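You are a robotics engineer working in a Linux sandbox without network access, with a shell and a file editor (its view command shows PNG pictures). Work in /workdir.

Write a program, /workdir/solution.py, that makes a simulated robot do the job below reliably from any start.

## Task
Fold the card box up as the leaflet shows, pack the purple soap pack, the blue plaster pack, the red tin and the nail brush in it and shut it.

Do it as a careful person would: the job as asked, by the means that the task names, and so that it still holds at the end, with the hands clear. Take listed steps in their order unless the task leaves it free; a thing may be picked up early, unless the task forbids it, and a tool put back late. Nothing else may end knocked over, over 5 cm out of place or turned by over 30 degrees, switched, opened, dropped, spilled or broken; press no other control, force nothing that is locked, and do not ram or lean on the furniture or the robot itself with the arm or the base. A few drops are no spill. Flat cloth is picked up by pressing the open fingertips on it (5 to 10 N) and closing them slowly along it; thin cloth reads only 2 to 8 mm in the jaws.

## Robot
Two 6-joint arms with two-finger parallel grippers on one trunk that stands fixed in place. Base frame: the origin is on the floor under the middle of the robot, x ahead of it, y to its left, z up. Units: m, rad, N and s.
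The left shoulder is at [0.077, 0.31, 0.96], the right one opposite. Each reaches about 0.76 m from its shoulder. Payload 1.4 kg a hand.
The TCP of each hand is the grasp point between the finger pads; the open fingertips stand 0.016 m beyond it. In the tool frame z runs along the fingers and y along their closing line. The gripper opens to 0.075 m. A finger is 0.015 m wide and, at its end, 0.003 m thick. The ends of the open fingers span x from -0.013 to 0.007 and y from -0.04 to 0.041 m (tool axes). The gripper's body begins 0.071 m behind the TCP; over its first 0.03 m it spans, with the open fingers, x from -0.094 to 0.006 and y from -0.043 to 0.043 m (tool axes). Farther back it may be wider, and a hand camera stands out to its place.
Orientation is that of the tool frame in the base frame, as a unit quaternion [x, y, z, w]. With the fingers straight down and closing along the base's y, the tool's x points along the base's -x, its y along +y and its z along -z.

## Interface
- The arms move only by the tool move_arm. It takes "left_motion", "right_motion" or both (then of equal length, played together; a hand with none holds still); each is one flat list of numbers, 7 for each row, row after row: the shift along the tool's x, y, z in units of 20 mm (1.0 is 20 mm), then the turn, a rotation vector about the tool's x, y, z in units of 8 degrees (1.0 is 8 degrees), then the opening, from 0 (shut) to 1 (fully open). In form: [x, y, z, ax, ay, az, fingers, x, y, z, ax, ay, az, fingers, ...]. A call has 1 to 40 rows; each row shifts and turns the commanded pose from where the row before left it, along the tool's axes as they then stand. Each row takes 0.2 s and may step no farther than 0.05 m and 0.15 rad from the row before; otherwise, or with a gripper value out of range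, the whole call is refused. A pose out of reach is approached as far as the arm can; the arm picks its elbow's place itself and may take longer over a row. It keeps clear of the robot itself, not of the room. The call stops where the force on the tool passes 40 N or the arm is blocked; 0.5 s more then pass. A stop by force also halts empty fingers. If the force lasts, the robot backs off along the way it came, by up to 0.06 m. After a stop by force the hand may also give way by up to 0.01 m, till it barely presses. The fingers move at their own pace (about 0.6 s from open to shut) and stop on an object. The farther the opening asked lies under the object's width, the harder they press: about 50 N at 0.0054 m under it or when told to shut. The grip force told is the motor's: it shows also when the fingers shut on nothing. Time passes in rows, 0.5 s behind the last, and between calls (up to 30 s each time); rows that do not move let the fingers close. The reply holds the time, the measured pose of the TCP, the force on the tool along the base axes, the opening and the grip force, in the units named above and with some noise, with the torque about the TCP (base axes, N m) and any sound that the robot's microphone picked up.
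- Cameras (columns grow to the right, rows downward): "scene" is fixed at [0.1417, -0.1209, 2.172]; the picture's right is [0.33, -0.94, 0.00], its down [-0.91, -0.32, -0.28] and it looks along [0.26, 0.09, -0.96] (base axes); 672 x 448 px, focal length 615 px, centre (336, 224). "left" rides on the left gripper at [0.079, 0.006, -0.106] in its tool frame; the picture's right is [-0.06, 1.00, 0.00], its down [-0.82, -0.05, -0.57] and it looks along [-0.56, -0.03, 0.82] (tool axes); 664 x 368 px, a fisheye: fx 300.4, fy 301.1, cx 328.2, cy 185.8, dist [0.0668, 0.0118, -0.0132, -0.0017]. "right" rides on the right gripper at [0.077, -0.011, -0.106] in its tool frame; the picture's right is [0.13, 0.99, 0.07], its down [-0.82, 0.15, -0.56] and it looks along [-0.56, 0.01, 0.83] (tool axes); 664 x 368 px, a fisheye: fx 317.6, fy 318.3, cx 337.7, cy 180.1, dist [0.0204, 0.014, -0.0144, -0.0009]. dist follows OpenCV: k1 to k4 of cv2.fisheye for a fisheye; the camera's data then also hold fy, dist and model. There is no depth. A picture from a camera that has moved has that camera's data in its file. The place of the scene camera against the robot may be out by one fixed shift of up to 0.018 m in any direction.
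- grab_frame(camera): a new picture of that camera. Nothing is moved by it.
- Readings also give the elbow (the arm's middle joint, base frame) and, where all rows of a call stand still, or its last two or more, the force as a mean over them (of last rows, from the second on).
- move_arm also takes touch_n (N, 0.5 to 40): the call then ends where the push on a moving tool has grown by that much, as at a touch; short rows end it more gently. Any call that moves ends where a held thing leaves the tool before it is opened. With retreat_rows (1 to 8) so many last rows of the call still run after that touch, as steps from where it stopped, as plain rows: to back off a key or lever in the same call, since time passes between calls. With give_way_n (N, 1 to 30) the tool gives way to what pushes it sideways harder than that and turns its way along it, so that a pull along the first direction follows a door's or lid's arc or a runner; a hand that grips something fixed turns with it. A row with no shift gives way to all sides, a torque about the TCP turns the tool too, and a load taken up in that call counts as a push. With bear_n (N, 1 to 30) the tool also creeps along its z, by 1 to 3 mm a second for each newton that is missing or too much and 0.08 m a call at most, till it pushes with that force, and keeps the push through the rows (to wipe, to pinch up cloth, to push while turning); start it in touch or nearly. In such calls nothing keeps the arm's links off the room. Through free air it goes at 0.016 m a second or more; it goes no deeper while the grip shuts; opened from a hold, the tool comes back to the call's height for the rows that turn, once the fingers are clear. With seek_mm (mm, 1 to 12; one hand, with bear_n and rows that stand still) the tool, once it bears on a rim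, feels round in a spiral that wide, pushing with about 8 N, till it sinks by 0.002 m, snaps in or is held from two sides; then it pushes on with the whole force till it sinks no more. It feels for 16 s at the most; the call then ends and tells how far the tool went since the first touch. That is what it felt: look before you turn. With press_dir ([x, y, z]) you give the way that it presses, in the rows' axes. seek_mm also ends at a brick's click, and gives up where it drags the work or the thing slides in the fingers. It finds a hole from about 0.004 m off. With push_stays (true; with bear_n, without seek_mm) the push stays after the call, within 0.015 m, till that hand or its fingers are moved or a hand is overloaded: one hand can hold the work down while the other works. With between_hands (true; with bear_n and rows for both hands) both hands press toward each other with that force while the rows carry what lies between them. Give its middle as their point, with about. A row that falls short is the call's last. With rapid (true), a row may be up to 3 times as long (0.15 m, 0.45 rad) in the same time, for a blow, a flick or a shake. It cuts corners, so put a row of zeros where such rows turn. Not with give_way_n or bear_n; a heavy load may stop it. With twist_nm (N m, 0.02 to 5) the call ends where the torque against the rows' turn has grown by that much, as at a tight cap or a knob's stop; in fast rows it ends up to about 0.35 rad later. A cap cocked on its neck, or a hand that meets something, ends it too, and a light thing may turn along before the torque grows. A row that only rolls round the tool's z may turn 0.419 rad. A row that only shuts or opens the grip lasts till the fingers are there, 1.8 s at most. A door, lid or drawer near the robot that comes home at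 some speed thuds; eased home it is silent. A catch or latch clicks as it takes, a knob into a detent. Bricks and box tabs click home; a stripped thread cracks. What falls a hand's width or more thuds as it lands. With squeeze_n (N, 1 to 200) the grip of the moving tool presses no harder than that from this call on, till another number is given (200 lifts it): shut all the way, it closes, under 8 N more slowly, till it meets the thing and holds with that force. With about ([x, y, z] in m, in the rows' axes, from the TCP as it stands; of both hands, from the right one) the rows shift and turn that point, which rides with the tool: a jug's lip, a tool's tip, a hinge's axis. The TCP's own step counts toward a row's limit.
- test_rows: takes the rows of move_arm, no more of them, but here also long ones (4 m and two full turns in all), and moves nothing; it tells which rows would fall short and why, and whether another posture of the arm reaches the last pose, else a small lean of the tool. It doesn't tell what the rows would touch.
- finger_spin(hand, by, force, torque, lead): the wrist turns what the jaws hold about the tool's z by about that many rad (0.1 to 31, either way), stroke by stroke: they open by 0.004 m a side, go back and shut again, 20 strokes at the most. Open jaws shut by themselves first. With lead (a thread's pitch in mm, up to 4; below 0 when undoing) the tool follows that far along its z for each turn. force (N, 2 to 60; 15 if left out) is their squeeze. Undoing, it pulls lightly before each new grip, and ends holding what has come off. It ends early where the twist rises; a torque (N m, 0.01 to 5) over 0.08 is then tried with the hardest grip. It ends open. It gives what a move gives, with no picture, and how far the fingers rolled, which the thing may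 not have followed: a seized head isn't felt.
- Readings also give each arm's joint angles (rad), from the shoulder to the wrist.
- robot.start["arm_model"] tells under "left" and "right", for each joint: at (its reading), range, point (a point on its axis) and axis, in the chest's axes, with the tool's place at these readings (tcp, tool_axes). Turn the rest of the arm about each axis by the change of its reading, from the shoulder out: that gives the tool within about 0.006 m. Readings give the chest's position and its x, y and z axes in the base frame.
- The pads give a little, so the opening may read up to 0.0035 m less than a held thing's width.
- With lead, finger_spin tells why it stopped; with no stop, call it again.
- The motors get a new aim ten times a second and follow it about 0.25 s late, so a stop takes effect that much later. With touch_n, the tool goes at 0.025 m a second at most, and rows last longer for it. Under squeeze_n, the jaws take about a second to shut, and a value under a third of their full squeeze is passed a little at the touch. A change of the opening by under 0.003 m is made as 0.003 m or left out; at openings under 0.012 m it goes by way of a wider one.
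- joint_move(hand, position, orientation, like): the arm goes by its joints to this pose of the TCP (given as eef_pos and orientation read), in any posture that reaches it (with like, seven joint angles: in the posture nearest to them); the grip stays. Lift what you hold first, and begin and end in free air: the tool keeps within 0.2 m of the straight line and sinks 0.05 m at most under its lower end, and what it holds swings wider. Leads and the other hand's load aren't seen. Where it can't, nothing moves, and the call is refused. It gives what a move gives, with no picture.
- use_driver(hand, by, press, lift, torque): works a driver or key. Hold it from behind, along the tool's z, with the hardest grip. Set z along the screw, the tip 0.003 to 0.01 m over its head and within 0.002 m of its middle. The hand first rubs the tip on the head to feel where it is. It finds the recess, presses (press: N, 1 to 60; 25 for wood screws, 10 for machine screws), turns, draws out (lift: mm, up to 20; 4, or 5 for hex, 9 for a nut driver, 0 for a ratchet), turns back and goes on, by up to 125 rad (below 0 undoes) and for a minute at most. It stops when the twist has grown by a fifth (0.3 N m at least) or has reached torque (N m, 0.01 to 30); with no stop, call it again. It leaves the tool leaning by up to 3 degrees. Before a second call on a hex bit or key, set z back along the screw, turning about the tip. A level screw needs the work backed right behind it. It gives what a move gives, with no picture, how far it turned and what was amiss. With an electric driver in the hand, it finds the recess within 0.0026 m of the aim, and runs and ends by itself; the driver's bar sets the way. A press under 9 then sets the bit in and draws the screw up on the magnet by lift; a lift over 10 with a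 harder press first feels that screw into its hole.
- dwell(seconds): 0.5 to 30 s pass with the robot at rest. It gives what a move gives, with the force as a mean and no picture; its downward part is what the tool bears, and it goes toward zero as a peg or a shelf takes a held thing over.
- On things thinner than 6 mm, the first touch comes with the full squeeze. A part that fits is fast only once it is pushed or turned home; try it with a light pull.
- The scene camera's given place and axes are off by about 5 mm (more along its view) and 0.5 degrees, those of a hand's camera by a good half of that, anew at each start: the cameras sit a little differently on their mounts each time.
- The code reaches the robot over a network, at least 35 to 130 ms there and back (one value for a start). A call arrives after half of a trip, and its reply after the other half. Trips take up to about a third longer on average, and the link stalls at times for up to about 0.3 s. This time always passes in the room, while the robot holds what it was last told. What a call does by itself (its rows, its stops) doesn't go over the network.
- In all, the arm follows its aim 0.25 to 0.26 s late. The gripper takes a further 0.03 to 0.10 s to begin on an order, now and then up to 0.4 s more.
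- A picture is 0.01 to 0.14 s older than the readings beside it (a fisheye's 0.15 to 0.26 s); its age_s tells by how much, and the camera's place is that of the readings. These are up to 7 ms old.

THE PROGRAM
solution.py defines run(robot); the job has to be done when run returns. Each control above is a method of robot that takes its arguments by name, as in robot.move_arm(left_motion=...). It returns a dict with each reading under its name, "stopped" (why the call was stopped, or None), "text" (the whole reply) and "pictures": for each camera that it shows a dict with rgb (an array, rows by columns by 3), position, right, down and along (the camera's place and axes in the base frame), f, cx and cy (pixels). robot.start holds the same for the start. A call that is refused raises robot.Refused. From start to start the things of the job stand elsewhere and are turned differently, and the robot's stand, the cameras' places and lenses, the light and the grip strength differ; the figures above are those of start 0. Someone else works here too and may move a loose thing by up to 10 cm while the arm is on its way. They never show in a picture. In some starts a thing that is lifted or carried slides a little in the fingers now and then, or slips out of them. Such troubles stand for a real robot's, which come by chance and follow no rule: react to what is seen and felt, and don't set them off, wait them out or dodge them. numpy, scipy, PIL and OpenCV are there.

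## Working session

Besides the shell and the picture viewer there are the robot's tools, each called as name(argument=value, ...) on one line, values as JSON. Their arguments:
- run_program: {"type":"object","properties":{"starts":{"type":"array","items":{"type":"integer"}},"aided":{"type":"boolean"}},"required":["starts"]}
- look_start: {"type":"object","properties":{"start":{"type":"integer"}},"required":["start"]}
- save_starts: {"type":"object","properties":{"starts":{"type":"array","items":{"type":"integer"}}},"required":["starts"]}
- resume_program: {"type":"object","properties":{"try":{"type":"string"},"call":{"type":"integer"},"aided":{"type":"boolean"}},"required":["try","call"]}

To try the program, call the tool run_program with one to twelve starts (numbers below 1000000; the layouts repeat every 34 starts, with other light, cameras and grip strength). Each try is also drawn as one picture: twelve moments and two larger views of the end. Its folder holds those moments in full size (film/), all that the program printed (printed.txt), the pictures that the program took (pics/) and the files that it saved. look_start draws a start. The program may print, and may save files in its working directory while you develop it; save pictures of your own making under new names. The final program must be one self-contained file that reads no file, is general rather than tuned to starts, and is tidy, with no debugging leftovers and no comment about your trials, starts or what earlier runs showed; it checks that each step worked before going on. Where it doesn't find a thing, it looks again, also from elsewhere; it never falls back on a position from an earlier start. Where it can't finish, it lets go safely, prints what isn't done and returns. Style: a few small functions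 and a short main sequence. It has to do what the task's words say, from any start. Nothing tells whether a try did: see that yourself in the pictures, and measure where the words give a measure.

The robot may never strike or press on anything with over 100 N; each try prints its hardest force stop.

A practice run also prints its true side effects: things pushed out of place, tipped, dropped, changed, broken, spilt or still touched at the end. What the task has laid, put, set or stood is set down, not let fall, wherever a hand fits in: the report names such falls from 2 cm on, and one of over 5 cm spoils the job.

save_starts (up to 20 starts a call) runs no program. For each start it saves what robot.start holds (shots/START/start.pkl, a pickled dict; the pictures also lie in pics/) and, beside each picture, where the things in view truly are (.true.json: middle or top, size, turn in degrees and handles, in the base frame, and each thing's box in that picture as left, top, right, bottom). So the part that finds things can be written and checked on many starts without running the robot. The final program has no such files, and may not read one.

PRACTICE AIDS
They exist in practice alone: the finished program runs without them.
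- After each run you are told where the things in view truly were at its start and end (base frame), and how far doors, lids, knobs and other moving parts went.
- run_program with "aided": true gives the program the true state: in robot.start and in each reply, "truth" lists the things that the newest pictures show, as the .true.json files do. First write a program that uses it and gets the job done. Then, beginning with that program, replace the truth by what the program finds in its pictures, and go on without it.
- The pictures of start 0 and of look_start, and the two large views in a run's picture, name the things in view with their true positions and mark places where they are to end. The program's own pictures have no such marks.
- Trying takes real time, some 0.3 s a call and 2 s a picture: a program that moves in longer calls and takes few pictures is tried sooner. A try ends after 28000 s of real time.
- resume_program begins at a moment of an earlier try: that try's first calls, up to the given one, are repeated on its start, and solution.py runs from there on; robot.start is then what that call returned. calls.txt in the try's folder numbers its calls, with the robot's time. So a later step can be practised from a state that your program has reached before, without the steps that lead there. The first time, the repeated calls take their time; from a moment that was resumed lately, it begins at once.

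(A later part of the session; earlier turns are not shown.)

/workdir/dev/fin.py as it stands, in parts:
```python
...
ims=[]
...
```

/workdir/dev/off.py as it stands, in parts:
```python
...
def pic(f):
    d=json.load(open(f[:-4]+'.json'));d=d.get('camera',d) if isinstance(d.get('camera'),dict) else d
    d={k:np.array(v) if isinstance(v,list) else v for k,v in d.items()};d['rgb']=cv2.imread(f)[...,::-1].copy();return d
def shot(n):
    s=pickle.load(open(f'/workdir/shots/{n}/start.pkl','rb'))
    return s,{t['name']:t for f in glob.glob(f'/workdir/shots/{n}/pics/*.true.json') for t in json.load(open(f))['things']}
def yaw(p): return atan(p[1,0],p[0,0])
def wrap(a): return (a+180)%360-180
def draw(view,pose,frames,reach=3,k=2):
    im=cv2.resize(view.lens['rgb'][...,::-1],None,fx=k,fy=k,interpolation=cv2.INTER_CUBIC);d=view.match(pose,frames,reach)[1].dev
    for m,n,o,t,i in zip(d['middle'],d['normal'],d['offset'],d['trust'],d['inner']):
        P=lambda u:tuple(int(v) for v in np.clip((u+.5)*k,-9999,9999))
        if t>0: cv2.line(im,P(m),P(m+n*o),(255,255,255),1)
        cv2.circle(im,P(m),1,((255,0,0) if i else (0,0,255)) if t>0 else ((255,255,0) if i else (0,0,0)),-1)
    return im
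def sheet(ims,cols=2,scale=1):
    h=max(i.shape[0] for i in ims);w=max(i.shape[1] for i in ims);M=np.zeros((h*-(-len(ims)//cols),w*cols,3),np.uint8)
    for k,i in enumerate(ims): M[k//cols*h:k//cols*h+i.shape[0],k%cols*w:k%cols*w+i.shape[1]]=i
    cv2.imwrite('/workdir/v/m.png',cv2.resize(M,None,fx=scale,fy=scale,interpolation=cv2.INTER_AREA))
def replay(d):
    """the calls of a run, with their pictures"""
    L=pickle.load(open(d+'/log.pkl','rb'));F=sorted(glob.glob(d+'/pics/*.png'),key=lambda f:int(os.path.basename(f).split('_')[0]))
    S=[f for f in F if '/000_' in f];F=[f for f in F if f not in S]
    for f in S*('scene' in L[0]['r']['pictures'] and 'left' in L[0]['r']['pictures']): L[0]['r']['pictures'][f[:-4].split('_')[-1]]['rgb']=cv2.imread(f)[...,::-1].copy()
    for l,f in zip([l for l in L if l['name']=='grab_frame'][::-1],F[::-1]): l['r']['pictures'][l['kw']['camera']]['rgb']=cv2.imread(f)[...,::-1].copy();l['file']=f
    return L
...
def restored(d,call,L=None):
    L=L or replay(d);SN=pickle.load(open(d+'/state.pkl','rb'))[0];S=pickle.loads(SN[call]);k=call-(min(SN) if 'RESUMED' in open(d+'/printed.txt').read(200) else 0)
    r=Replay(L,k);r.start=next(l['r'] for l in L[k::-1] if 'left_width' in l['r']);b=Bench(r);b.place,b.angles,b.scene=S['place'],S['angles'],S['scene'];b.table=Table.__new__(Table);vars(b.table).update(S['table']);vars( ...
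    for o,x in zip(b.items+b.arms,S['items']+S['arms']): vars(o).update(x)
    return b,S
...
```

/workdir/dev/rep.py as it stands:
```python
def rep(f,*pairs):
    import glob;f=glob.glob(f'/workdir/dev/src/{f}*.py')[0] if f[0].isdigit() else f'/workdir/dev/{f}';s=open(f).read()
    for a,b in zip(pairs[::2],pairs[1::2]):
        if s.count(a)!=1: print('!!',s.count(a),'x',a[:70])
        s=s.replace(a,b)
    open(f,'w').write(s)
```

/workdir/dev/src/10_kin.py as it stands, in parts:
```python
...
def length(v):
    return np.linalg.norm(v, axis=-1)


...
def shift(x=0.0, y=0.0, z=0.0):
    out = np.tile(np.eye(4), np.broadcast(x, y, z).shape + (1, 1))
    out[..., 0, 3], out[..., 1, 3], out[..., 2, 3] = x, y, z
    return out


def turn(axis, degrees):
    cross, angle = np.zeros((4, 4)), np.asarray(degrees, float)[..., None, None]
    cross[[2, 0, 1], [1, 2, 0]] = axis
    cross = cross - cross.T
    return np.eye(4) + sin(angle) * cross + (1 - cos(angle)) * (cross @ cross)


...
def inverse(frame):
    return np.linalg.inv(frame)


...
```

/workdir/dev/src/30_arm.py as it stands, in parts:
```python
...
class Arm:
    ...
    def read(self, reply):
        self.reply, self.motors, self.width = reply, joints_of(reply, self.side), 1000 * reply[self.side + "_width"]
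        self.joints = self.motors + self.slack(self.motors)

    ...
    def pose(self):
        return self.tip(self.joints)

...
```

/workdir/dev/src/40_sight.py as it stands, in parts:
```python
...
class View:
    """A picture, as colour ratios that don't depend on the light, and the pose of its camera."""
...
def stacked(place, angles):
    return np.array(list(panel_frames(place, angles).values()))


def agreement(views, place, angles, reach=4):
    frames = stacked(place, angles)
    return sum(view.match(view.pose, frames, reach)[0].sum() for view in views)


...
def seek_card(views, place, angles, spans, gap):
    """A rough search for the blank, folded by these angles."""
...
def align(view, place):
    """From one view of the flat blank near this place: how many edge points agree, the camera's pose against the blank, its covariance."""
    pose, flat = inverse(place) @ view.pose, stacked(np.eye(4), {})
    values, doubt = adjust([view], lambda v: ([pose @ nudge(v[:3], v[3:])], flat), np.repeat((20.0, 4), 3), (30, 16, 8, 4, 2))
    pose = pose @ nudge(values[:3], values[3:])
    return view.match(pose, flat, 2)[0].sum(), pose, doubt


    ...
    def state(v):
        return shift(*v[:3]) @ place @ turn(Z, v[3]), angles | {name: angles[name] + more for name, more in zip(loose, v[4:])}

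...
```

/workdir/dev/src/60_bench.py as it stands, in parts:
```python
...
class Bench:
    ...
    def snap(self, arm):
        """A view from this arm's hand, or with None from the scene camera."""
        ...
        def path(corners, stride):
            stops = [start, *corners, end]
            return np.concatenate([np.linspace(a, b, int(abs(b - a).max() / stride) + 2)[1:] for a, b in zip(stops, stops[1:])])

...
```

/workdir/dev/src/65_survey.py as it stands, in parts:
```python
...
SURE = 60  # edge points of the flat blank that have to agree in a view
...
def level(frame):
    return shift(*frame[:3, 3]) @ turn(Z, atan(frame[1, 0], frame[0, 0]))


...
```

View /workdir/v/m.png

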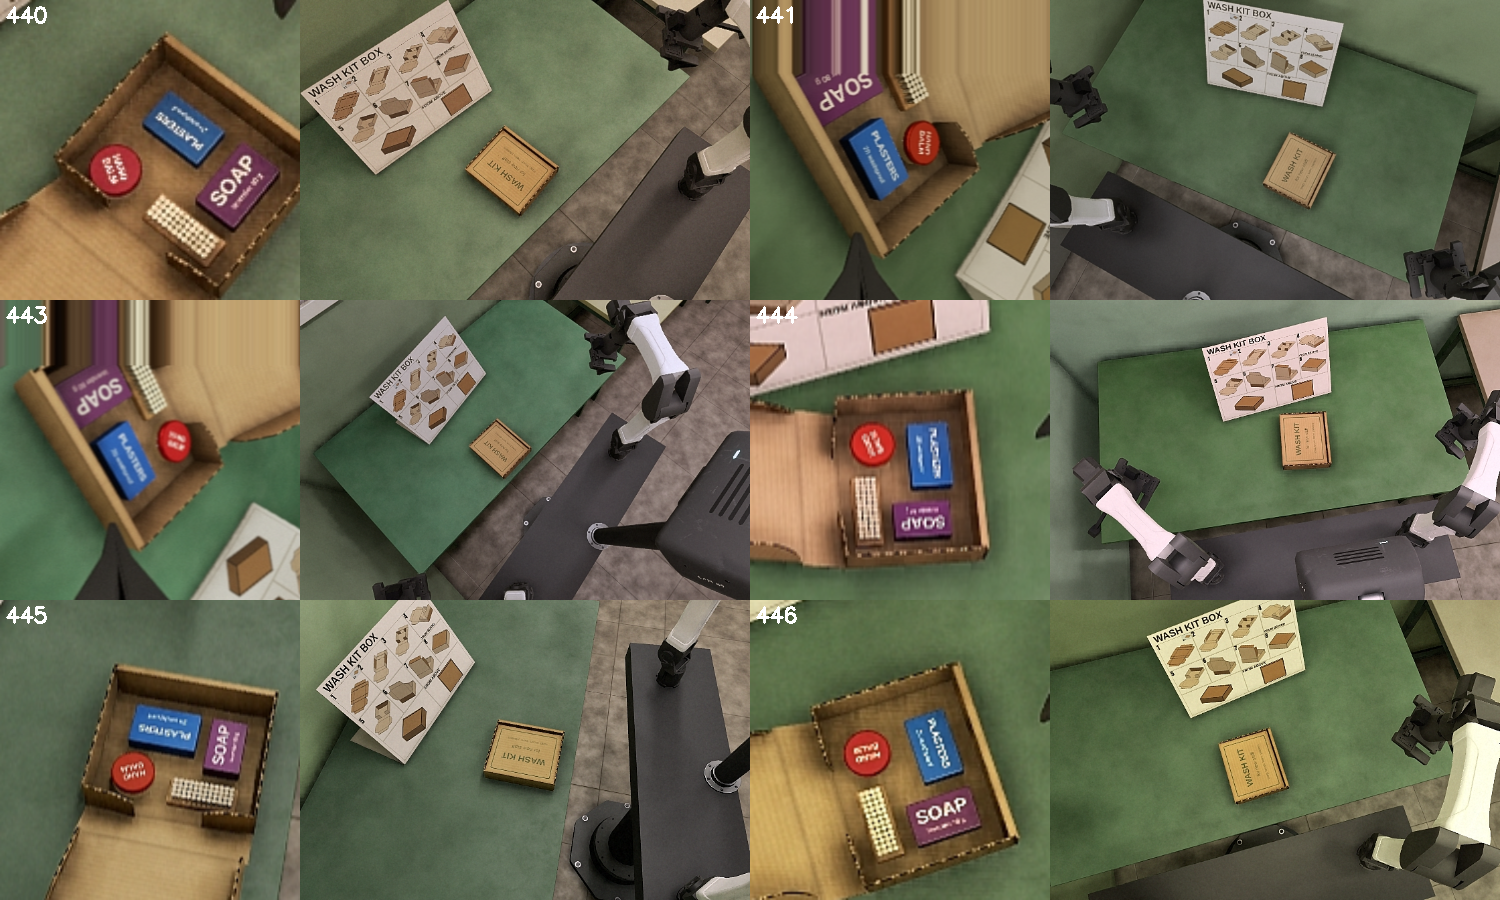

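run_program(starts=[447,448,449,450,451,452])

```text
start 447: the program ran to its end; ended at 1984 s after 872 calls; force stops 0; side effects: none; picture: runs/114_start447/film.png
truly, at the start (base frame, m): card box middle [0.464, 0.107, 0.75], turned 160.0 degrees; purple soap pack middle [0.395, -0.317, 0.76], turned -148.0 degrees; card box inside top [0.463, 0.106, 0.751], turned 160.0 degrees; blue plaster pack middle [0.342, 0.362, 0.759], turned -127.0 degrees; red tin middle [0.346, 0.526, 0.759], turned 152.0 degrees; nail brush middle [0.583, -0.413, 0.759], turned -1.0 degrees; card box right front ear middle [0.385, 0.25, 0.75], turned to -0.0 degrees (shut 90.0, open 0.0); card box right side middle [0.349, 0.149, 0.75], turned to 0.0 degrees (shut 90.0, open 0.0); card box right lid wing middle [0.287, -0.055, 0.75], turned to 0.0 degrees (shut 90.0, open 0.0); card box right back ear middle [0.313, 0.048, 0.75], turned to 0.0 degrees (shut 90.0, open 0.0); card box lid middle [0.393, -0.09, 0.75], turned to 0.0 degrees (shut 90.0, open 0.0); card box front wall middle [0.5, 0.208, 0.75], turned to -0.0 degrees (shut 90.0, open 0.0); card box lid flap middle [0.36, -0.181, 0.75], turned to 0.0 degrees (shut 90.0, open 0.0); card box wall top middle [0.51, 0.235, 0.75], turned to -0.0 degrees (shut 90.0, open 0.0); card box inner wall middle [0.519, 0.262, 0.75], turned to -0.0 degrees (shut 90.0, open 0.0); card box back wall middle [0.427, 0.006, 0.75], turned to -0.0 degrees (shut 90.0, open 0.0)
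truly, at the end (base frame, m): card box inside top [0.458, 0.055, 0.751], turned 162.0 degrees; card box wall top middle [0.483, 0.131, 0.801], turned to 80.9 degrees (shut 90.0, open 0.0); card box front wall middle [0.484, 0.134, 0.776], turned to 89.5 degrees (shut 90.0, open 0.0); card box inner wall middle [0.482, 0.127, 0.777], turned to 98.2 degrees (shut 90.0, open 0.0); card box right side middle [0.368, 0.086, 0.776], turned to 91.3 degrees (shut 90.0, open 0.0)
truly, parts that move: card box right front ear turns from 90 (shut) to 0 (open) degrees: -0 at the start, -28.1 to 147 on the way, 89.6 at the end; card box right side turns from 90 (shut) to 0 (open) degrees: 0 at the start, 0 to 146.8 on the way, 91.3 at the end; card box right lid wing turns from 90 (shut) to 0 (open) degrees: 0 at the start, 0 to 152.3 on the way, 91.1 at the end; card box right back ear turns from 90 (shut) to 0 (open) degrees: 0 at the start, -28 to 157 on the way, 90.2 at the end; card box lid turns from 90 (shut) to 0 (open) degrees: 0 at the start, -1.7 to 94.8 on the way, 94.7 at the end; card box front wall turns from 90 (shut) to 0 (open) degrees: -0 at the start, -0 to 90 on the way, 89.5 at the end; card box lid flap turns from 90 (shut) to 0 (open) degrees: 0 at the start, 0 to 102.5 on the way, 85 at the end; card box wall top turns from 90 (shut) to 0 (open) degrees: -0 at the start, -0 to 92.1 on the way, 80.9 at the end
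pack the tin: the tin is not in the hand

start 448: the program ran to its end; ended at 1914 s after 851 calls; force stops 0; side effects: none; picture: runs/114_start448/film.png
truly, at the start (base frame, m): card box middle [0.492, -0.163, 0.746], turned -1.0 degrees; purple soap pack middle [0.463, -0.412, 0.756], turned 9.0 degrees; card box inside top [0.492, -0.161, 0.748], turned -1.0 degrees; blue plaster pack middle [0.456, 0.275, 0.755], turned -30.0 degrees; red tin middle [0.627, 0.299, 0.755], turned -129.0 degrees; nail brush middle [0.592, -0.463, 0.756], turned 90.0 degrees; card box left lid wing middle [0.382, 0.05, 0.746], turned to 0.0 degrees (shut 90.0, open 0.0); card box left back ear middle [0.371, -0.055, 0.746], turned to 0.0 degrees (shut 90.0, open 0.0); card box lid middle [0.494, 0.046, 0.746], turned to 0.0 degrees (shut 90.0, open 0.0); card box lid flap middle [0.495, 0.144, 0.746], turned to 0.0 degrees (shut 90.0, open 0.0); card box left side middle [0.37, -0.162, 0.746], turned to 0.0 degrees (shut 90.0, open 0.0); card box back wall middle [0.493, -0.056, 0.746], turned to -0.0 degrees (shut 90.0, open 0.0); card box left front ear middle [0.369, -0.269, 0.746], turned to -0.0 degrees (shut 90.0, open 0.0); card box inner wall middle [0.49, -0.328, 0.746], turned to -0.0 degrees (shut 90.0, open 0.0); card box wall top middle [0.491, -0.299, 0.746], turned to -0.0 degrees (shut 90.0, open 0.0); card box front wall middle [0.491, -0.27, 0.746], turned to -0.0 degrees (shut 90.0, open 0.0)
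truly, at the end (base frame, m): card box wall top middle [0.434, -0.132, 0.798], turned to 80.5 degrees (shut 90.0, open 0.0); card box front wall middle [0.433, -0.135, 0.772], turned to 89.5 degrees (shut 90.0, open 0.0); card box inner wall middle [0.434, -0.128, 0.773], turned to 98.6 degrees (shut 90.0, open 0.0)
truly, parts that move: card box left lid wing turns from 90 (shut) to 0 (open) degrees: 0 at the start, 0 to 172 on the way, 103.2 at the end; card box left back ear turns from 90 (shut) to 0 (open) degrees: 0 at the start, -14.7 to 153.3 on the way, 89.5 at the end; card box lid turns from 90 (shut) to 0 (open) degrees: 0 at the start, -3.1 to 94.7 on the way, 94.7 at the end; card box lid flap turns from 90 (shut) to 0 (open) degrees: 0 at the start, 0 to 109.8 on the way, 85.1 at the end; card box left side turns from 90 (shut) to 0 (open) degrees: 0 at the start, 0 to 141.7 on the way, 90.4 at the end; card box back wall turns from 90 (shut) to 0 (open) degrees: -0 at the start, -1.6 to 90.5 on the way, 87.8 at the end; card box left front ear turns from 90 (shut) to 0 (open) degrees: -0 at the start, -14.7 to 142.8 on the way, 89.6 at the end; card box inner wall turns from 90 (shut) to 0 (open) degrees: -0 at the start, -0 to 116.2 on the way, 98.6 at the end
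fold ('side', 1): the plaster pack is not in the hand

start 449: the program ran to its end; ended at 2229 s after 939 calls; force stops 0; side effects: none; picture: runs/114_start449/film.png
truly, at the start (base frame, m): card box middle [0.488, -0.238, 0.747], turned 12.0 degrees; purple soap pack middle [0.506, 0.19, 0.756], turned 163.0 degrees; card box inside top [0.487, -0.237, 0.748], turned 12.0 degrees; blue plaster pack middle [0.428, -0.565, 0.756], turned 23.0 degrees; red tin middle [0.623, 0.239, 0.755], turned -121.0 degrees; nail brush middle [0.425, -0.491, 0.757], turned 32.0 degrees; card box left side middle [0.368, -0.264, 0.747], turned to 0.0 degrees (shut 90.0, open 0.0); card box left back ear middle [0.346, -0.159, 0.747], turned to 0.0 degrees (shut 90.0, open 0.0); card box left front ear middle [0.39, -0.369, 0.747], turned to -0.0 degrees (shut 90.0, open 0.0); card box back wall middle [0.466, -0.133, 0.747], turned to -0.0 degrees (shut 90.0, open 0.0); card box left lid wing middle [0.335, -0.053, 0.747], turned to 0.0 degrees (shut 90.0, open 0.0); card box front wall middle [0.51, -0.343, 0.747], turned to -0.0 degrees (shut 90.0, open 0.0); card box wall top middle [0.516, -0.372, 0.747], turned to -0.0 degrees (shut 90.0, open 0.0); card box lid middle [0.445, -0.034, 0.747], turned to 0.0 degrees (shut 90.0, open 0.0); card box inner wall middle [0.521, -0.399, 0.747], turned to -0.0 degrees (shut 90.0, open 0.0); card box lid flap middle [0.425, 0.062, 0.747], turned to 0.0 degrees (shut 90.0, open 0.0)
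truly, at the end (base frame, m): card box inside top [0.455, -0.064, 0.748], turned 8.0 degrees; card box wall top middle [0.466, -0.144, 0.799], turned to 80.3 degrees (shut 90.0, open 0.0); card box front wall middle [0.466, -0.147, 0.773], turned to 89.5 degrees (shut 90.0, open 0.0); card box inner wall middle [0.465, -0.14, 0.774], turned to 98.8 degrees (shut 90.0, open 0.0)
truly, parts that move: card box left side turns from 90 (shut) to 0 (open) degrees: 0 at the start, 0 to 148 on the way, 91.1 at the end; card box left back ear turns from 90 (shut) to 0 (open) degrees: 0 at the start, -27.8 to 147.4 on the way, 89.5 at the end; card box left front ear turns from 90 (shut) to 0 (open) degrees: -0 at the start, -27.8 to 135.9 on the way, 89.6 at the end; card box back wall turns from 90 (shut) to 0 (open) degrees: -0 at the start, -1.7 to 90.5 on the way, 87.7 at the end; card box left lid wing turns from 90 (shut) to 0 (open) degrees: 0 at the start, 0 to 172 on the way, 103 at the end; card box front wall turns from 90 (shut) to 0 (open) degrees: -0 at the start, -0 to 90 on the way, 89.5 at the end; card box wall top turns from 90 (shut) to 0 (open) degrees: -0 at the start, -0 to 93.2 on the way, 80.3 at the end; card box lid turns from 90 (shut) to 0 (open) degrees: 0 at the start, -1.1 to 94.7 on the way, 94.7 at the end
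fold ('ear', -1, -1): the tin is not in the hand
lock the front wall: no hand gets there
pack the soap pack: the soap pack is not in the hand

start 450: the program crashed; ended at 34 s after 24 calls; force stops 0; side effects: none; picture: runs/114_start450/film.png
truly, at the start (base frame, m): card box middle [0.483, -0.062, 0.748], turned 156.0 degrees; purple soap pack middle [0.389, -0.491, 0.758], turned -155.0 degrees; card box inside top [0.482, -0.064, 0.75], turned 156.0 degrees; blue plaster pack middle [0.631, 0.183, 0.757], turned 22.0 degrees; red tin middle [0.676, 0.282, 0.757], turned 160.0 degrees; nail brush middle [0.544, -0.57, 0.759], turned -111.0 degrees; card box lid middle [0.398, -0.253, 0.748], turned to -0.0 degrees (shut 90.0, open 0.0); card box right lid wing middle [0.294, -0.211, 0.748], turned to 0.0 degrees (shut 90.0, open 0.0); card box lid flap middle [0.358, -0.342, 0.748], turned to 0.0 degrees (shut 90.0, open 0.0); card box back wall middle [0.439, -0.16, 0.748], turned to -0.0 degrees (shut 90.0, open 0.0); card box right back ear middle [0.328, -0.11, 0.748], turned to 0.0 degrees (shut 90.0, open 0.0); card box left lid wing middle [0.498, -0.302, 0.748], turned to 0.0 degrees (shut 90.0, open 0.0); card box left back ear middle [0.551, -0.209, 0.748], turned to 0.0 degrees (shut 90.0, open 0.0); card box right side middle [0.371, -0.013, 0.748], turned to -0.0 degrees (shut 90.0, open 0.0); card box left side middle [0.594, -0.112, 0.748], turned to -0.0 degrees (shut 90.0, open 0.0); card box front wall middle [0.526, 0.036, 0.748], turned to -0.0 degrees (shut 90.0, open 0.0)
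truly, at the end (base frame, m): card box middle [0.483, -0.062, 0.748], turned 156.0 degrees; purple soap pack middle [0.389, -0.491, 0.758], turned -155.0 degrees; card box inside top [0.482, -0.064, 0.75], turned 156.0 degrees; blue plaster pack middle [0.631, 0.183, 0.757], turned 22.0 degrees; red tin middle [0.676, 0.282, 0.757], turned 160.0 degrees; nail brush middle [0.544, -0.57, 0.759], turned -111.0 degrees; card box left lid wing middle [0.498, -0.302, 0.748], turned to 0.0 degrees (shut 90.0, open 0.0); card box lid middle [0.398, -0.253, 0.748], turned to -0.0 degrees (shut 90.0, open 0.0); card box lid flap middle [0.358, -0.342, 0.748], turned to 0.0 degrees (shut 90.0, open 0.0); card box back wall middle [0.439, -0.16, 0.748], turned to -0.0 degrees (shut 90.0, open 0.0); card box left back ear middle [0.551, -0.209, 0.748], turned to 0.0 degrees (shut 90.0, open 0.0); card box right lid wing middle [0.294, -0.211, 0.748], turned to 0.0 degrees (shut 90.0, open 0.0); card box right back ear middle [0.328, -0.11, 0.748], turned to 0.0 degrees (shut 90.0, open 0.0); card box right front ear middle [0.415, 0.086, 0.748], turned to -0.0 degrees (shut 90.0, open 0.0); card box left side middle [0.594, -0.112, 0.748], turned to -0.0 degrees (shut 90.0, open 0.0); card box inner wall middle [0.55, 0.088, 0.748], turned to -0.0 degrees (shut 90.0, open 0.0)
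truly, parts that move: card box lid turns from 90 (shut) to 0 (open) degrees: -0 at the start, -0 to -0 on the way, -0 at the end; card box right lid wing turns from 90 (shut) to 0 (open) degrees: 0 at the start, 0 to 0 on the way, 0 at the end; card box lid flap turns from 90 (shut) to 0 (open) degrees: 0 at the start, 0 to 0 on the way, 0 at the end; card box back wall turns from 90 (shut) to 0 (open) degrees: -0 at the start, -0 to -0 on the way, -0 at the end; card box right back ear turns from 90 (shut) to 0 (open) degrees: 0 at the start, 0 to 0 on the way, 0 at the end; card box left lid wing turns from 90 (shut) to 0 (open) degrees: 0 at the start, 0 to 0 on the way, 0 at the end; card box left back ear turns from 90 (shut) to 0 (open) degrees: 0 at the start, 0 to 0 on the way, 0 at the end; card box right side turns from 90 (shut) to 0 (open) degrees: -0 at the start, -0 to -0 on the way, -0 at the end
Traceback (most recent call last):
  File "solution.py", line 1981, in run
    survey(bench)
    ~~~~~~^^^^^^^
  File "solution.py", line 1192, in survey
    find_flat(bench)
    ~~~~~~~~~^^^^^^^
  File "solution.py", line 1136, in find_flat
    raise Trouble("the blank isn't in sight")
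<run_path>.Trouble: the blank isn't in sight

During handling of the above exception, another exception occurred:

Traceback (most recent call last):
  File "solution.py", line 1992, in run
    bench.withdraw()
    ~~~~~~~~~~~~~~^^
  File "solution.py", line 1114, in withdraw
    self.park(arm)
    ~~~~~~~~~^^^^^
  File "solution.py", line 1053, in park
    self.travel(arm, arm.tip(rest), arm.jaw)
    ~~~~~~~~~~~^^^^^^^^^^^^^^^^^^^^^^^^^^^^^
  File "solution.py", line 1044, in travel
    arm.move(*(step(pose, jaw) for pose in arm.tip(self.route(arm, arm.solve(tip)[0], jaw))), pace=45)
                                                   ~~~~~~~~~~^^^^^^^^^^^^^^^^^^^^^^^^^^^^^
  File "solution.py", line 1035, in route
    best = min(map(rated, tucks + swings), key=lambda way: way[0] // 3)
  File "solution.py", line 1030, in rated
    room = np.min([self.room(arm, joints, self.place), apart, *card_distance(tips, frames).T, *tips[..., 2].T - TALL], axis=0)
                   ~~~~~~~~~^^^^^^^^^^^^^^^^^^^^^^^^^
  File "solution.py", line 932, in room
    gaps = [card_distance(carry(inverse(place), balls), raised), self.table.distance(balls), SPAN - abs(balls[..., 1]),
                                                                 ^^^^^^^^^^^^^^^^^^^
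AttributeError: 'NoneType' object has no attribute 'distance'

start 451: the program ran to its end; ended at 2009 s after 883 calls; force stops 0; side effects: none; picture: runs/114_start451/film.png
truly, at the start (base frame, m): card box middle [0.498, -0.147, 0.737], turned -24.0 degrees; purple soap pack middle [0.451, 0.245, 0.747], turned -142.0 degrees; card box inside top [0.499, -0.146, 0.738], turned -24.0 degrees; blue plaster pack middle [0.421, -0.562, 0.745], turned -130.0 degrees; red tin middle [0.514, -0.422, 0.745], turned -118.0 degrees; nail brush middle [0.385, 0.098, 0.747], turned 122.0 degrees; card box left back ear middle [0.429, -0.001, 0.737], turned to 0.0 degrees (shut 90.0, open 0.0); card box inner wall middle [0.432, -0.298, 0.737], turned to -0.0 degrees (shut 90.0, open 0.0); card box left front ear middle [0.343, -0.197, 0.737], turned to -0.0 degrees (shut 90.0, open 0.0); card box wall top middle [0.444, -0.272, 0.737], turned to -0.0 degrees (shut 90.0, open 0.0); card box left side middle [0.386, -0.099, 0.737], turned to 0.0 degrees (shut 90.0, open 0.0); card box front wall middle [0.455, -0.246, 0.737], turned to -0.0 degrees (shut 90.0, open 0.0); card box left lid wing middle [0.48, 0.092, 0.737], turned to 0.0 degrees (shut 90.0, open 0.0); card box right front ear middle [0.567, -0.295, 0.737], turned to -0.0 degrees (shut 90.0, open 0.0); card box back wall middle [0.541, -0.049, 0.737], turned to -0.0 degrees (shut 90.0, open 0.0); card box lid middle [0.581, 0.045, 0.737], turned to 0.0 degrees (shut 90.0, open 0.0)
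truly, at the end (base frame, m): card box middle [0.429, -0.091, 0.737], turned 0.0 degrees; card box inside top [0.429, -0.089, 0.738], turned 0.0 degrees; card box wall top middle [0.43, -0.169, 0.788], turned to 83.0 degrees (shut 90.0, open 0.0); card box front wall middle [0.43, -0.172, 0.762], turned to 89.5 degrees (shut 90.0, open 0.0); card box inner wall middle [0.43, -0.165, 0.763], turned to 96.1 degrees (shut 90.0, open 0.0); card box lid flap middle [0.43, -0.161, 0.76], turned to 85.0 degrees (shut 90.0, open 0.0)
truly, parts that move: card box left back ear turns from 90 (shut) to 0 (open) degrees: 0 at the start, -28.9 to 150.4 on the way, 89.5 at the end; card box inner wall turns from 90 (shut) to 0 (open) degrees: -0 at the start, -0 to 108.9 on the way, 96.1 at the end; card box left front ear turns from 90 (shut) to 0 (open) degrees: -0 at the start, -29 to 143.4 on the way, 89.6 at the end; card box wall top turns from 90 (shut) to 0 (open) degrees: -0 at the start, -0 to 97 on the way, 83 at the end; card box left side turns from 90 (shut) to 0 (open) degrees: 0 at the start, 0 to 147 on the way, 91.1 at the end; card box front wall turns from 90 (shut) to 0 (open) degrees: -0 at the start, -0 to 90.2 on the way, 89.5 at the end; card box left lid wing turns from 90 (shut) to 0 (open) degrees: 0 at the start, 0 to 161.7 on the way, 96.8 at the end; card box right front ear turns from 90 (shut) to 0 (open) degrees: -0 at the start, -6.2 to 145.6 on the way, 89.6 at the end
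pack the soap pack: the soap pack is not in the hand

start 452: the program ran to its end; ended at 1861 s after 845 calls; force stops 0; side effects: none; picture: runs/114_start452/film.png
truly, at the start (base frame, m): card box middle [0.409, -0.084, 0.747], turned -14.0 degrees; purple soap pack middle [0.583, -0.408, 0.758], turned -152.0 degrees; card box inside top [0.409, -0.082, 0.749], turned -14.0 degrees; blue plaster pack middle [0.674, 0.03, 0.755], turned -112.0 degrees; red tin middle [0.41, -0.442, 0.755], turned 3.0 degrees; nail brush middle [0.627, 0.281, 0.758], turned -150.0 degrees; card box left front ear middle [0.265, -0.159, 0.747], turned to -0.0 degrees (shut 90.0, open 0.0); card box wall top middle [0.377, -0.216, 0.747], turned to -0.0 degrees (shut 90.0, open 0.0); card box front wall middle [0.384, -0.188, 0.747], turned to -0.0 degrees (shut 90.0, open 0.0); card box inner wall middle [0.37, -0.243, 0.747], turned to -0.0 degrees (shut 90.0, open 0.0); card box left side middle [0.29, -0.055, 0.747], turned to 0.0 degrees (shut 90.0, open 0.0); card box left lid wing middle [0.351, 0.149, 0.747], turned to 0.0 degrees (shut 90.0, open 0.0); card box lid flap middle [0.481, 0.215, 0.747], turned to 0.0 degrees (shut 90.0, open 0.0); card box right front ear middle [0.502, -0.217, 0.747], turned to -0.0 degrees (shut 90.0, open 0.0); card box left back ear middle [0.316, 0.049, 0.747], turned to 0.0 degrees (shut 90.0, open 0.0); card box back wall middle [0.434, 0.021, 0.747], turned to -0.0 degrees (shut 90.0, open 0.0)
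truly, at the end (base frame, m): card box wall top middle [0.444, -0.132, 0.799], turned to 80.8 degrees (shut 90.0, open 0.0); card box front wall middle [0.444, -0.135, 0.773], turned to 89.5 degrees (shut 90.0, open 0.0)
truly, parts that move: card box left front ear turns from 90 (shut) to 0 (open) degrees: -0 at the start, -31.3 to 144.2 on the way, 89.6 at the end; card box wall top turns from 90 (shut) to 0 (open) degrees: -0 at the start, -0 to 99.1 on the way, 80.8 at the end; card box front wall turns from 90 (shut) to 0 (open) degrees: -0 at the start, -0 to 89.9 on the way, 89.5 at the end; card box inner wall turns from 90 (shut) to 0 (open) degrees: -0 at the start, -0 to 109.2 on the way, 98.3 at the end; card box left side turns from 90 (shut) to 0 (open) degrees: 0 at the start, 0 to 149 on the way, 90.9 at the end; card box left lid wing turns from 90 (shut) to 0 (open) degrees: 0 at the start, 0 to 172 on the way, 103.2 at the end; card box lid flap turns from 90 (shut) to 0 (open) degrees: 0 at the start, 0 to 110.3 on the way, 85 at the end; card box right front ear turns from 90 (shut) to 0 (open) degrees: -0 at the start, -6.7 to 142 on the way, 89.6 at the end
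```

```bash
cd /workdir/dev && ./py fin.py 114 2>&1 | tail -3; cp /workdir/v/m.png /workdir/v/f114.png; cat > /tmp/s450.py <<'E'
exec(open('/workdir/dev/off.py').read())
F=sorted(glob.glob('/workdir/runs/114_start450/pics/*.png'));F=[f for f in F if '/000_' not in f];print([f[-14:] for f in F])
T=shift(483,-62,748)@turn(Z,156);ims=[]
for f in F:
    v=View(pic(f));s=seek_card([v],shift(420,-60,740),{},(180,280,180),20);a=align(v,s);b=align(v,T)
    print(f[-14:],s[:2,3],yaw(s),round(a[0]),'true start',round(b[0]))
    ims.append(draw(v,b[1],stacked(np.eye(4),{}),2,1))
sheet(ims[:6],3,0.9)
E
./py /tmp/s450.py
```

```text
['/007_scene.png', 's/008_left.png', '/009_right.png', '/016_scene.png', 's/017_left.png', '/018_right.png', '/025_scene.png', 's/026_left.png', '/027_right.png']
/007_scene.png [ 430. -195.] -27.0 55 true start 114
s/008_left.png [ 435. -185.] -24.000000000000004 63 true start 105
/009_right.png [ 515. -135.] -26.999999999999996 17 true start 21
/016_scene.png [ 430. -195.] -25.500000000000004 60 true start 111
s/017_left.png [ 445. -180.] -24.000000000000004 70 true start 115
/018_right.png [ 510. -115.] -34.49999999999999 23 true start -43
/025_scene.png [ 430. -195.] -25.500000000000004 60 true start 103
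s/026_left.png [ 460. -190.] -26.999999999999996 46 true start 68
/027_right.png [ 530. -100.] -29.999999999999996 31 true start -35
```

View /workdir/v/f114.png

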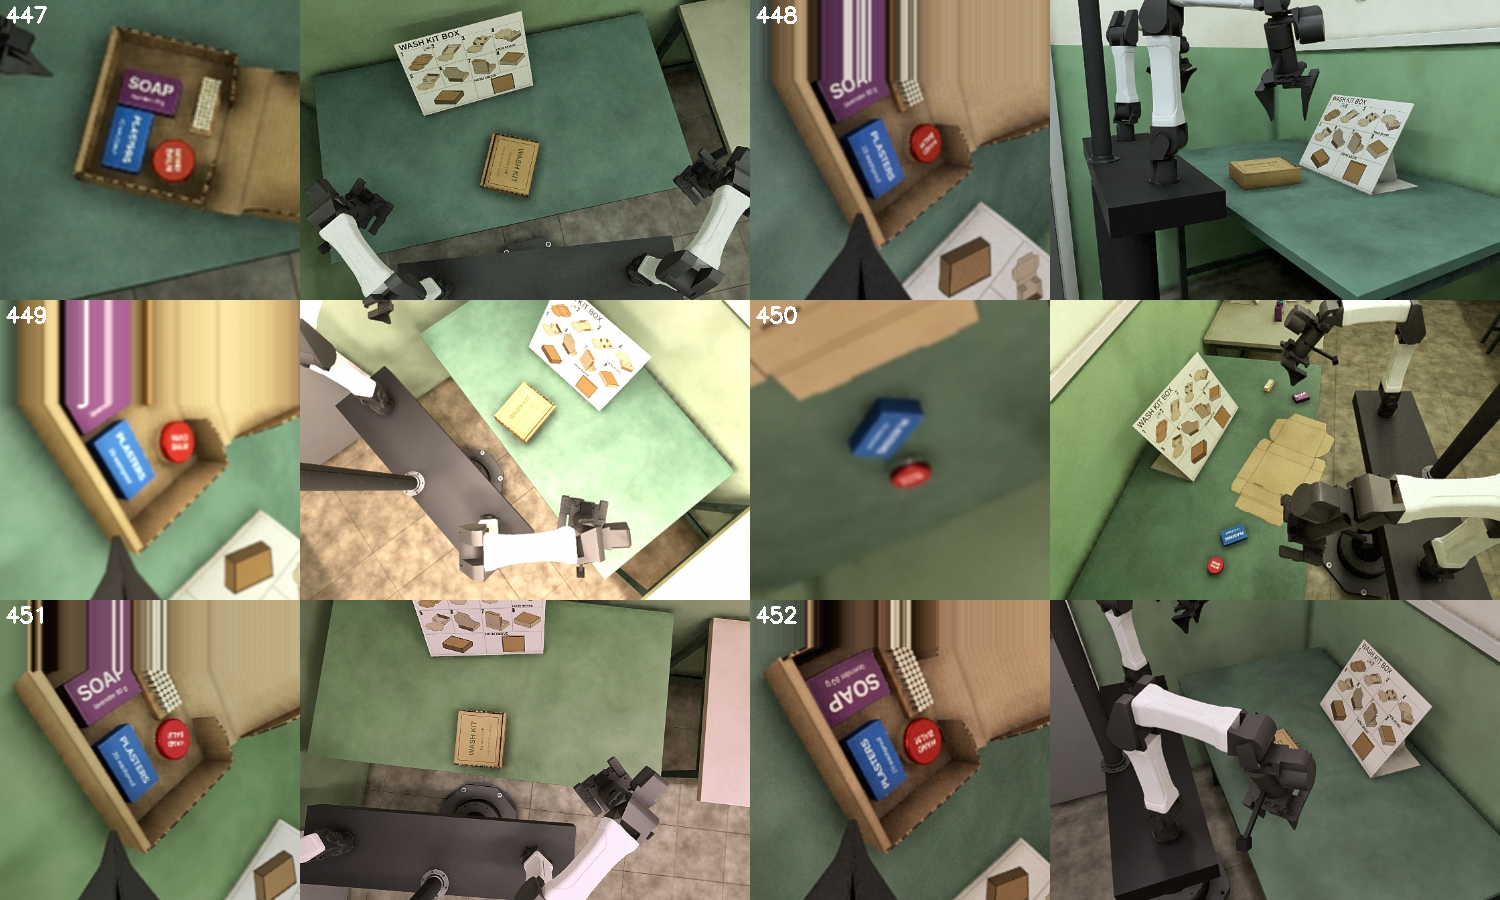

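View /workdir/v/m.png

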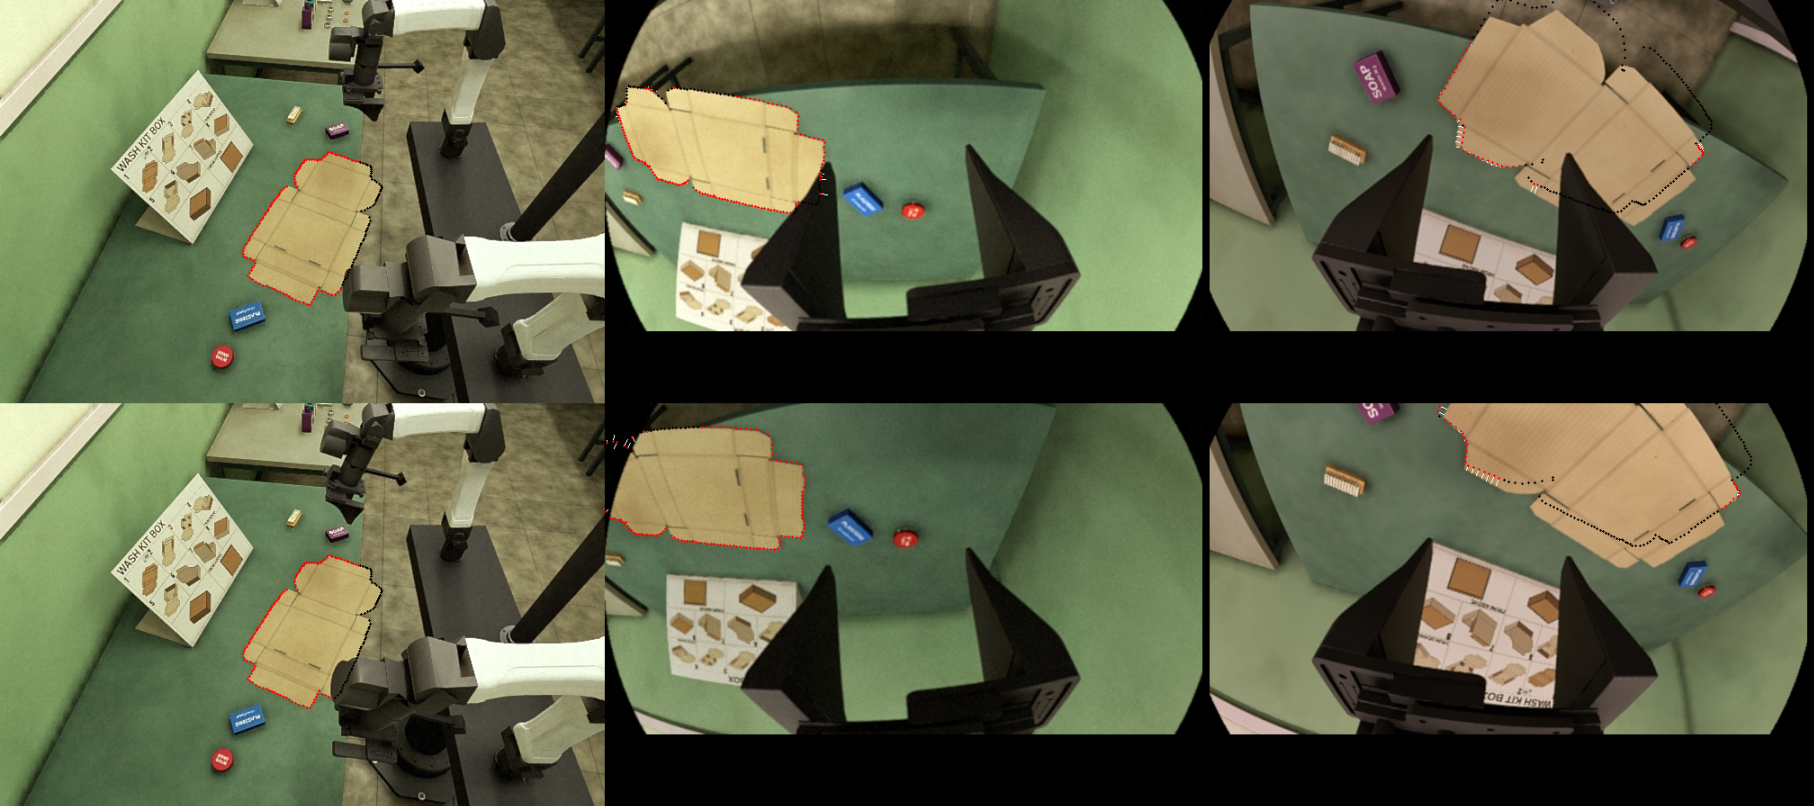

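```bash
cd /workdir/dev && cat > /tmp/ff.py <<'E'
exec(open('/workdir/dev/off.py').read())
part=int(sys.argv[1]);seen=set();D=[]
for d in sorted(glob.glob('/workdir/runs/*'))[::-1]:
    n=int(d.split('start')[1]);F=[f'{d}/pics/{k}.png' for k in ('007_scene','008_left','009_right')]
    if n in seen or not all(map(os.path.exists,F)) or 'RESUMED' in open(d+'/printed.txt').read(200): continue
    seen.add(n);D.append((n,F))
for n,F in D[part::2]:
    V=[View(pic(f)) for f in F];t=shot(n%34)[1].get('card box');t0=time.time();out=[]
    for v in V:
        for y in (0,180):
            c,p,_=align(v,seek_card([v],shift(420,-60,740)@turn(Z,y),{},(180,280,90),20));P=level(v.pose@inverse(p))
            ok=t and abs(wrap(yaw(P)-t['yaw']))<10 and length(P[:2,3]-1000*np.array(t['centre'][:2]))<70
            out.append((c,ok,P))
    best=max(out,key=lambda o:o[0])
    second=[round(align(v,seek_card([v],best[2],{},(60,60,12),20))[0]) for v in V]
    print(n,n%34,'true',round(max([c for c,ok,_ in out if ok],default=0)),'false',round(max([c for c,ok,_ in out if not ok],default=0)),second,round(time.time()-t0),flush=True)
E
(timeout 570 ./py /tmp/ff.py 0 > /tmp/ff0.txt 2>&1 & timeout 570 ./py /tmp/ff.py 1 > /tmp/ff1.txt 2>&1; wait); cat /tmp/ff[01].txt | wc -l; cat /tmp/ff[01].txt | sort -n -k4 | head -12; echo; cat /tmp/ff[01].txt | sort -n -r -k6 | head -8
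```

```text
86
110 8 true 105 false 62 [89, 105, 102] 1
429 21 true 109 false 57 [109, 98, 109] 1
42 8 true 110 false 62 [84, 111, 105] 1
442 0 true 110 false 63 [105, 99, 110] 1
450 8 true 114 false 63 [114, 105, 98] 1
476 0 true 120 false 47 [120, 99, 104] 1
249 11 true 123 false 53 [123, 104, 79] 1
408 0 true 125 false 56 [126, 108, 116] 1
115 13 true 126 false 41 [117, 126, 125] 1
102 0 true 127 false 43 [127, 105, 114] 1
113 11 true 127 false 54 [88, 127, 97] 1
421 13 true 127 false 55 [99, 127, 126] 1

448 6 true 148 false 86 [128, 138, 148] 1
111 9 true 163 false 68 [148, 161, 163] 1
501 25 true 143 false 66 [143, 124, 131] 1
443 1 true 142 false 66 [130, 124, 142] 1
127 25 true 143 false 64 [143, 139, 131] 1
109 7 true 174 false 64 [174, 164, 168] 1
107 5 true 155 false 64 [146, 138, 155] 1
450 8 true 114 false 63 [114, 105, 98] 1
```

```bash
cd /workdir/dev && cat fin.py; ls ../runs/114_start449/film
```

```text
"""fin.py RUN: for each start the packed box before shutting (hand view while bracing + scene) and the last scene view"""
exec(open('/workdir/dev/off.py').read())
ims=[]
def score(im):
    b,g,r=np.moveaxis(im.astype(int),-1,0)
    return ((r>2.2*g)&(r>2.2*b)&(r>60)),((b>1.6*r)&(b>1.15*g)&(b>50))
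for d in sorted(glob.glob(f'/workdir/runs/{sys.argv[1]}*')):
    F=sorted(glob.glob(d+'/pics/*.png'),key=lambda f:int(os.path.basename(f).split('_')[0]))
    best=None
    for f in F[-21:]:
        im=cv2.imread(f);R,B=score(im)
        if R.sum()>30 and B.sum()>30:
            cr,cb=np.median(np.argwhere(R),0),np.median(np.argwhere(B),0);s=min(R.sum(),B.sum())
            k=int(os.path.basename(f).split('_')[0])
            if best is None or s>0.3*best[0]: best=(s,im,(cr+cb)/2,k,max(R.sum(),B.sum()))
    row=[]
    if best:
        h=int(max(60,3.2*best[4]**.5));row.append(cv2.resize(cv2.getRectSubPix(best[1],(2*h,2*h),tuple(best[2][::-1])),(300,300)))
    else: row.append(np.zeros((300,300,3),np.uint8))
    row.append(cv2.resize(cv2.imread([f for f in F if 'scene' in f][-1]),(450,300)))
    im=np.hstack(row);cv2.putText(im,d.split('start')[-1],(5,22),0,.7,(255,255,255),2);ims.append(im)
sheet(ims,2)
00_0s.png
01_493s.png
02_974s.png
03_1273s.png
04_1537s.png
05_1648s.png
06_1810s.png
07_1937s.png
08_2018s.png
09_2082s.png
10_2141s.png
11_2229s.png
```

```bash
cd /workdir/dev && cat > /tmp/ed.py <<'E'
import sys; sys.path.insert(0,'/workdir/dev')
from rep import rep
rep('65','''def find_flat(bench):
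''','''def sighting(view, place, spans):
    """The flat blank in one view, within these spans from this place: how many edge points agree, the view, and its pose against the blank."""
    count, pose, _ = align(view, seek_card([view], place, {}, spans, 20))
    return count, view, pose


def find_flat(bench):
''',
'''        fits = [align(view, seek_card([view], bench.place, {}, (180, 280, 180), 20)) for view in views]
        best = np.argmax([fit[0] for fit in fits])
        if fits[best][0] > 1.5 * SURE:
            break
''','''        fits = [sighting(view, bench.place @ turn(Z, yaw), (180, 280, 90)) for view, yaw in product(views, (0, 180))]
        most, view, pose = max(fits, key=lambda fit: fit[0])
        fits = [sighting(other, level(view.pose @ inverse(pose)), (60, 60, 12)) for other in views]
        good = [(view, pose) for count, view, pose in fits if count > SURE]
        if good and most > 1.5 * SURE - lean:
            break
''',
'''    fits = [align(view, seek_card([view], level(views[best].pose @ inverse(fits[best][1])), {}, (60, 60, 12), 20)) for view in views]
    good = [(view, pose) for view, (count, pose, _) in zip(views, fits) if count > SURE]
''','')
rep('60','''        for arm in self.arms * 2:
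            with suppress''','''        for arm in self.arms * 2 if self.table else []:
            with suppress''')
E
./py /tmp/ed.py; cat > /tmp/sv2.py <<'E'
exec(open('/workdir/dev/off.py').read())
part=int(sys.argv[1])
D=[d for d in sorted(glob.glob('/workdir/runs/09*')+glob.glob('/workdir/runs/1*')) if os.path.exists(d+'/log.pkl') and 'RESUMED' not in open(d+'/printed.txt').read(200)]
for d in D[part::2]:
    try:
        L=replay(d);SN=pickle.load(open(d+'/state.pkl','rb'))[0];c=min(SN);b,S=restored(d,c,L)
    except Exception as e: continue
    r=b.robot;V=[];cnt={'left':[],'right':[]}
    for k in range(1,c+1):
        l=L[k]
        if l['name']=='grab_frame':
            r.k=k-1;cam=l['kw']['camera'];v=b.snap({'scene':None,'left':b.arms[0],'right':b.arms[1]}[cam]);V.append(v)
            if 9<k<c-2 and cam!='scene': cnt[cam].append(align(v,b.place)[0])
        elif 'left_width' in l['r']:
            for a in b.arms:a.read(l['r'])
    print(round(agreement(V[-3:],b.place,{})),d[14:],int(d.split('start')[1])%34,c,[(int((np.array(x)>30).sum()),round(np.sort(x)[3])) for x in cnt.values()],flush=True)
E
(timeout 570 ./py /tmp/sv2.py 0 > /tmp/ff0.txt 2>&1 & timeout 570 ./py /tmp/sv2.py 1 > /tmp/ff1.txt 2>&1; wait); cat /tmp/ff[01].txt | wc -l; cat /tmp/ff[01].txt | sort -n | head -12
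cat > /tmp/v2.py <<'E'
exec(open('/workdir/dev/off.py').read())
ims=[]
for n,sel in ((449,range(-21,0)),(452,range(-3,0))):
    F=sorted(glob.glob(f'/workdir/runs/114_start{n}/pics/*.png'),key=lambda f:int(os.path.basename(f).split('_')[0]))
    F=[F[k] for k in sel];F=[f for f in F if 'scene' in f][-5:-3] if n==449 else F[:2]
    ims+=[cv2.imread(f) for f in F]
sheet(ims,2,1)
E
./py /tmp/v2.py
```

```text
33
259 090_start110 8 100 [(14, 69), (14, 77)]
272 090_start104 2 93 [(13, 91), (13, 91)]
289 092_start115 13 92 [(13, 83), (13, 80)]
291 090_start109 7 94 [(13, 88), (13, 113)]
311 091_start109 7 184 [(28, 66), (27, 99)]
320 092_start113 11 93 [(13, 100), (13, 91)]
326 091_start102 0 93 [(13, 79), (13, 85)]
327 092_start131 29 92 [(13, 107), (13, 88)]
330 090_start102 0 93 [(13, 79), (13, 85)]
331 090_start103 1 94 [(13, 97), (13, 88)]
334 092_start102 0 93 [(13, 78), (13, 85)]
336 091_start114 12 93 [(13, 113), (13, 91)]
```

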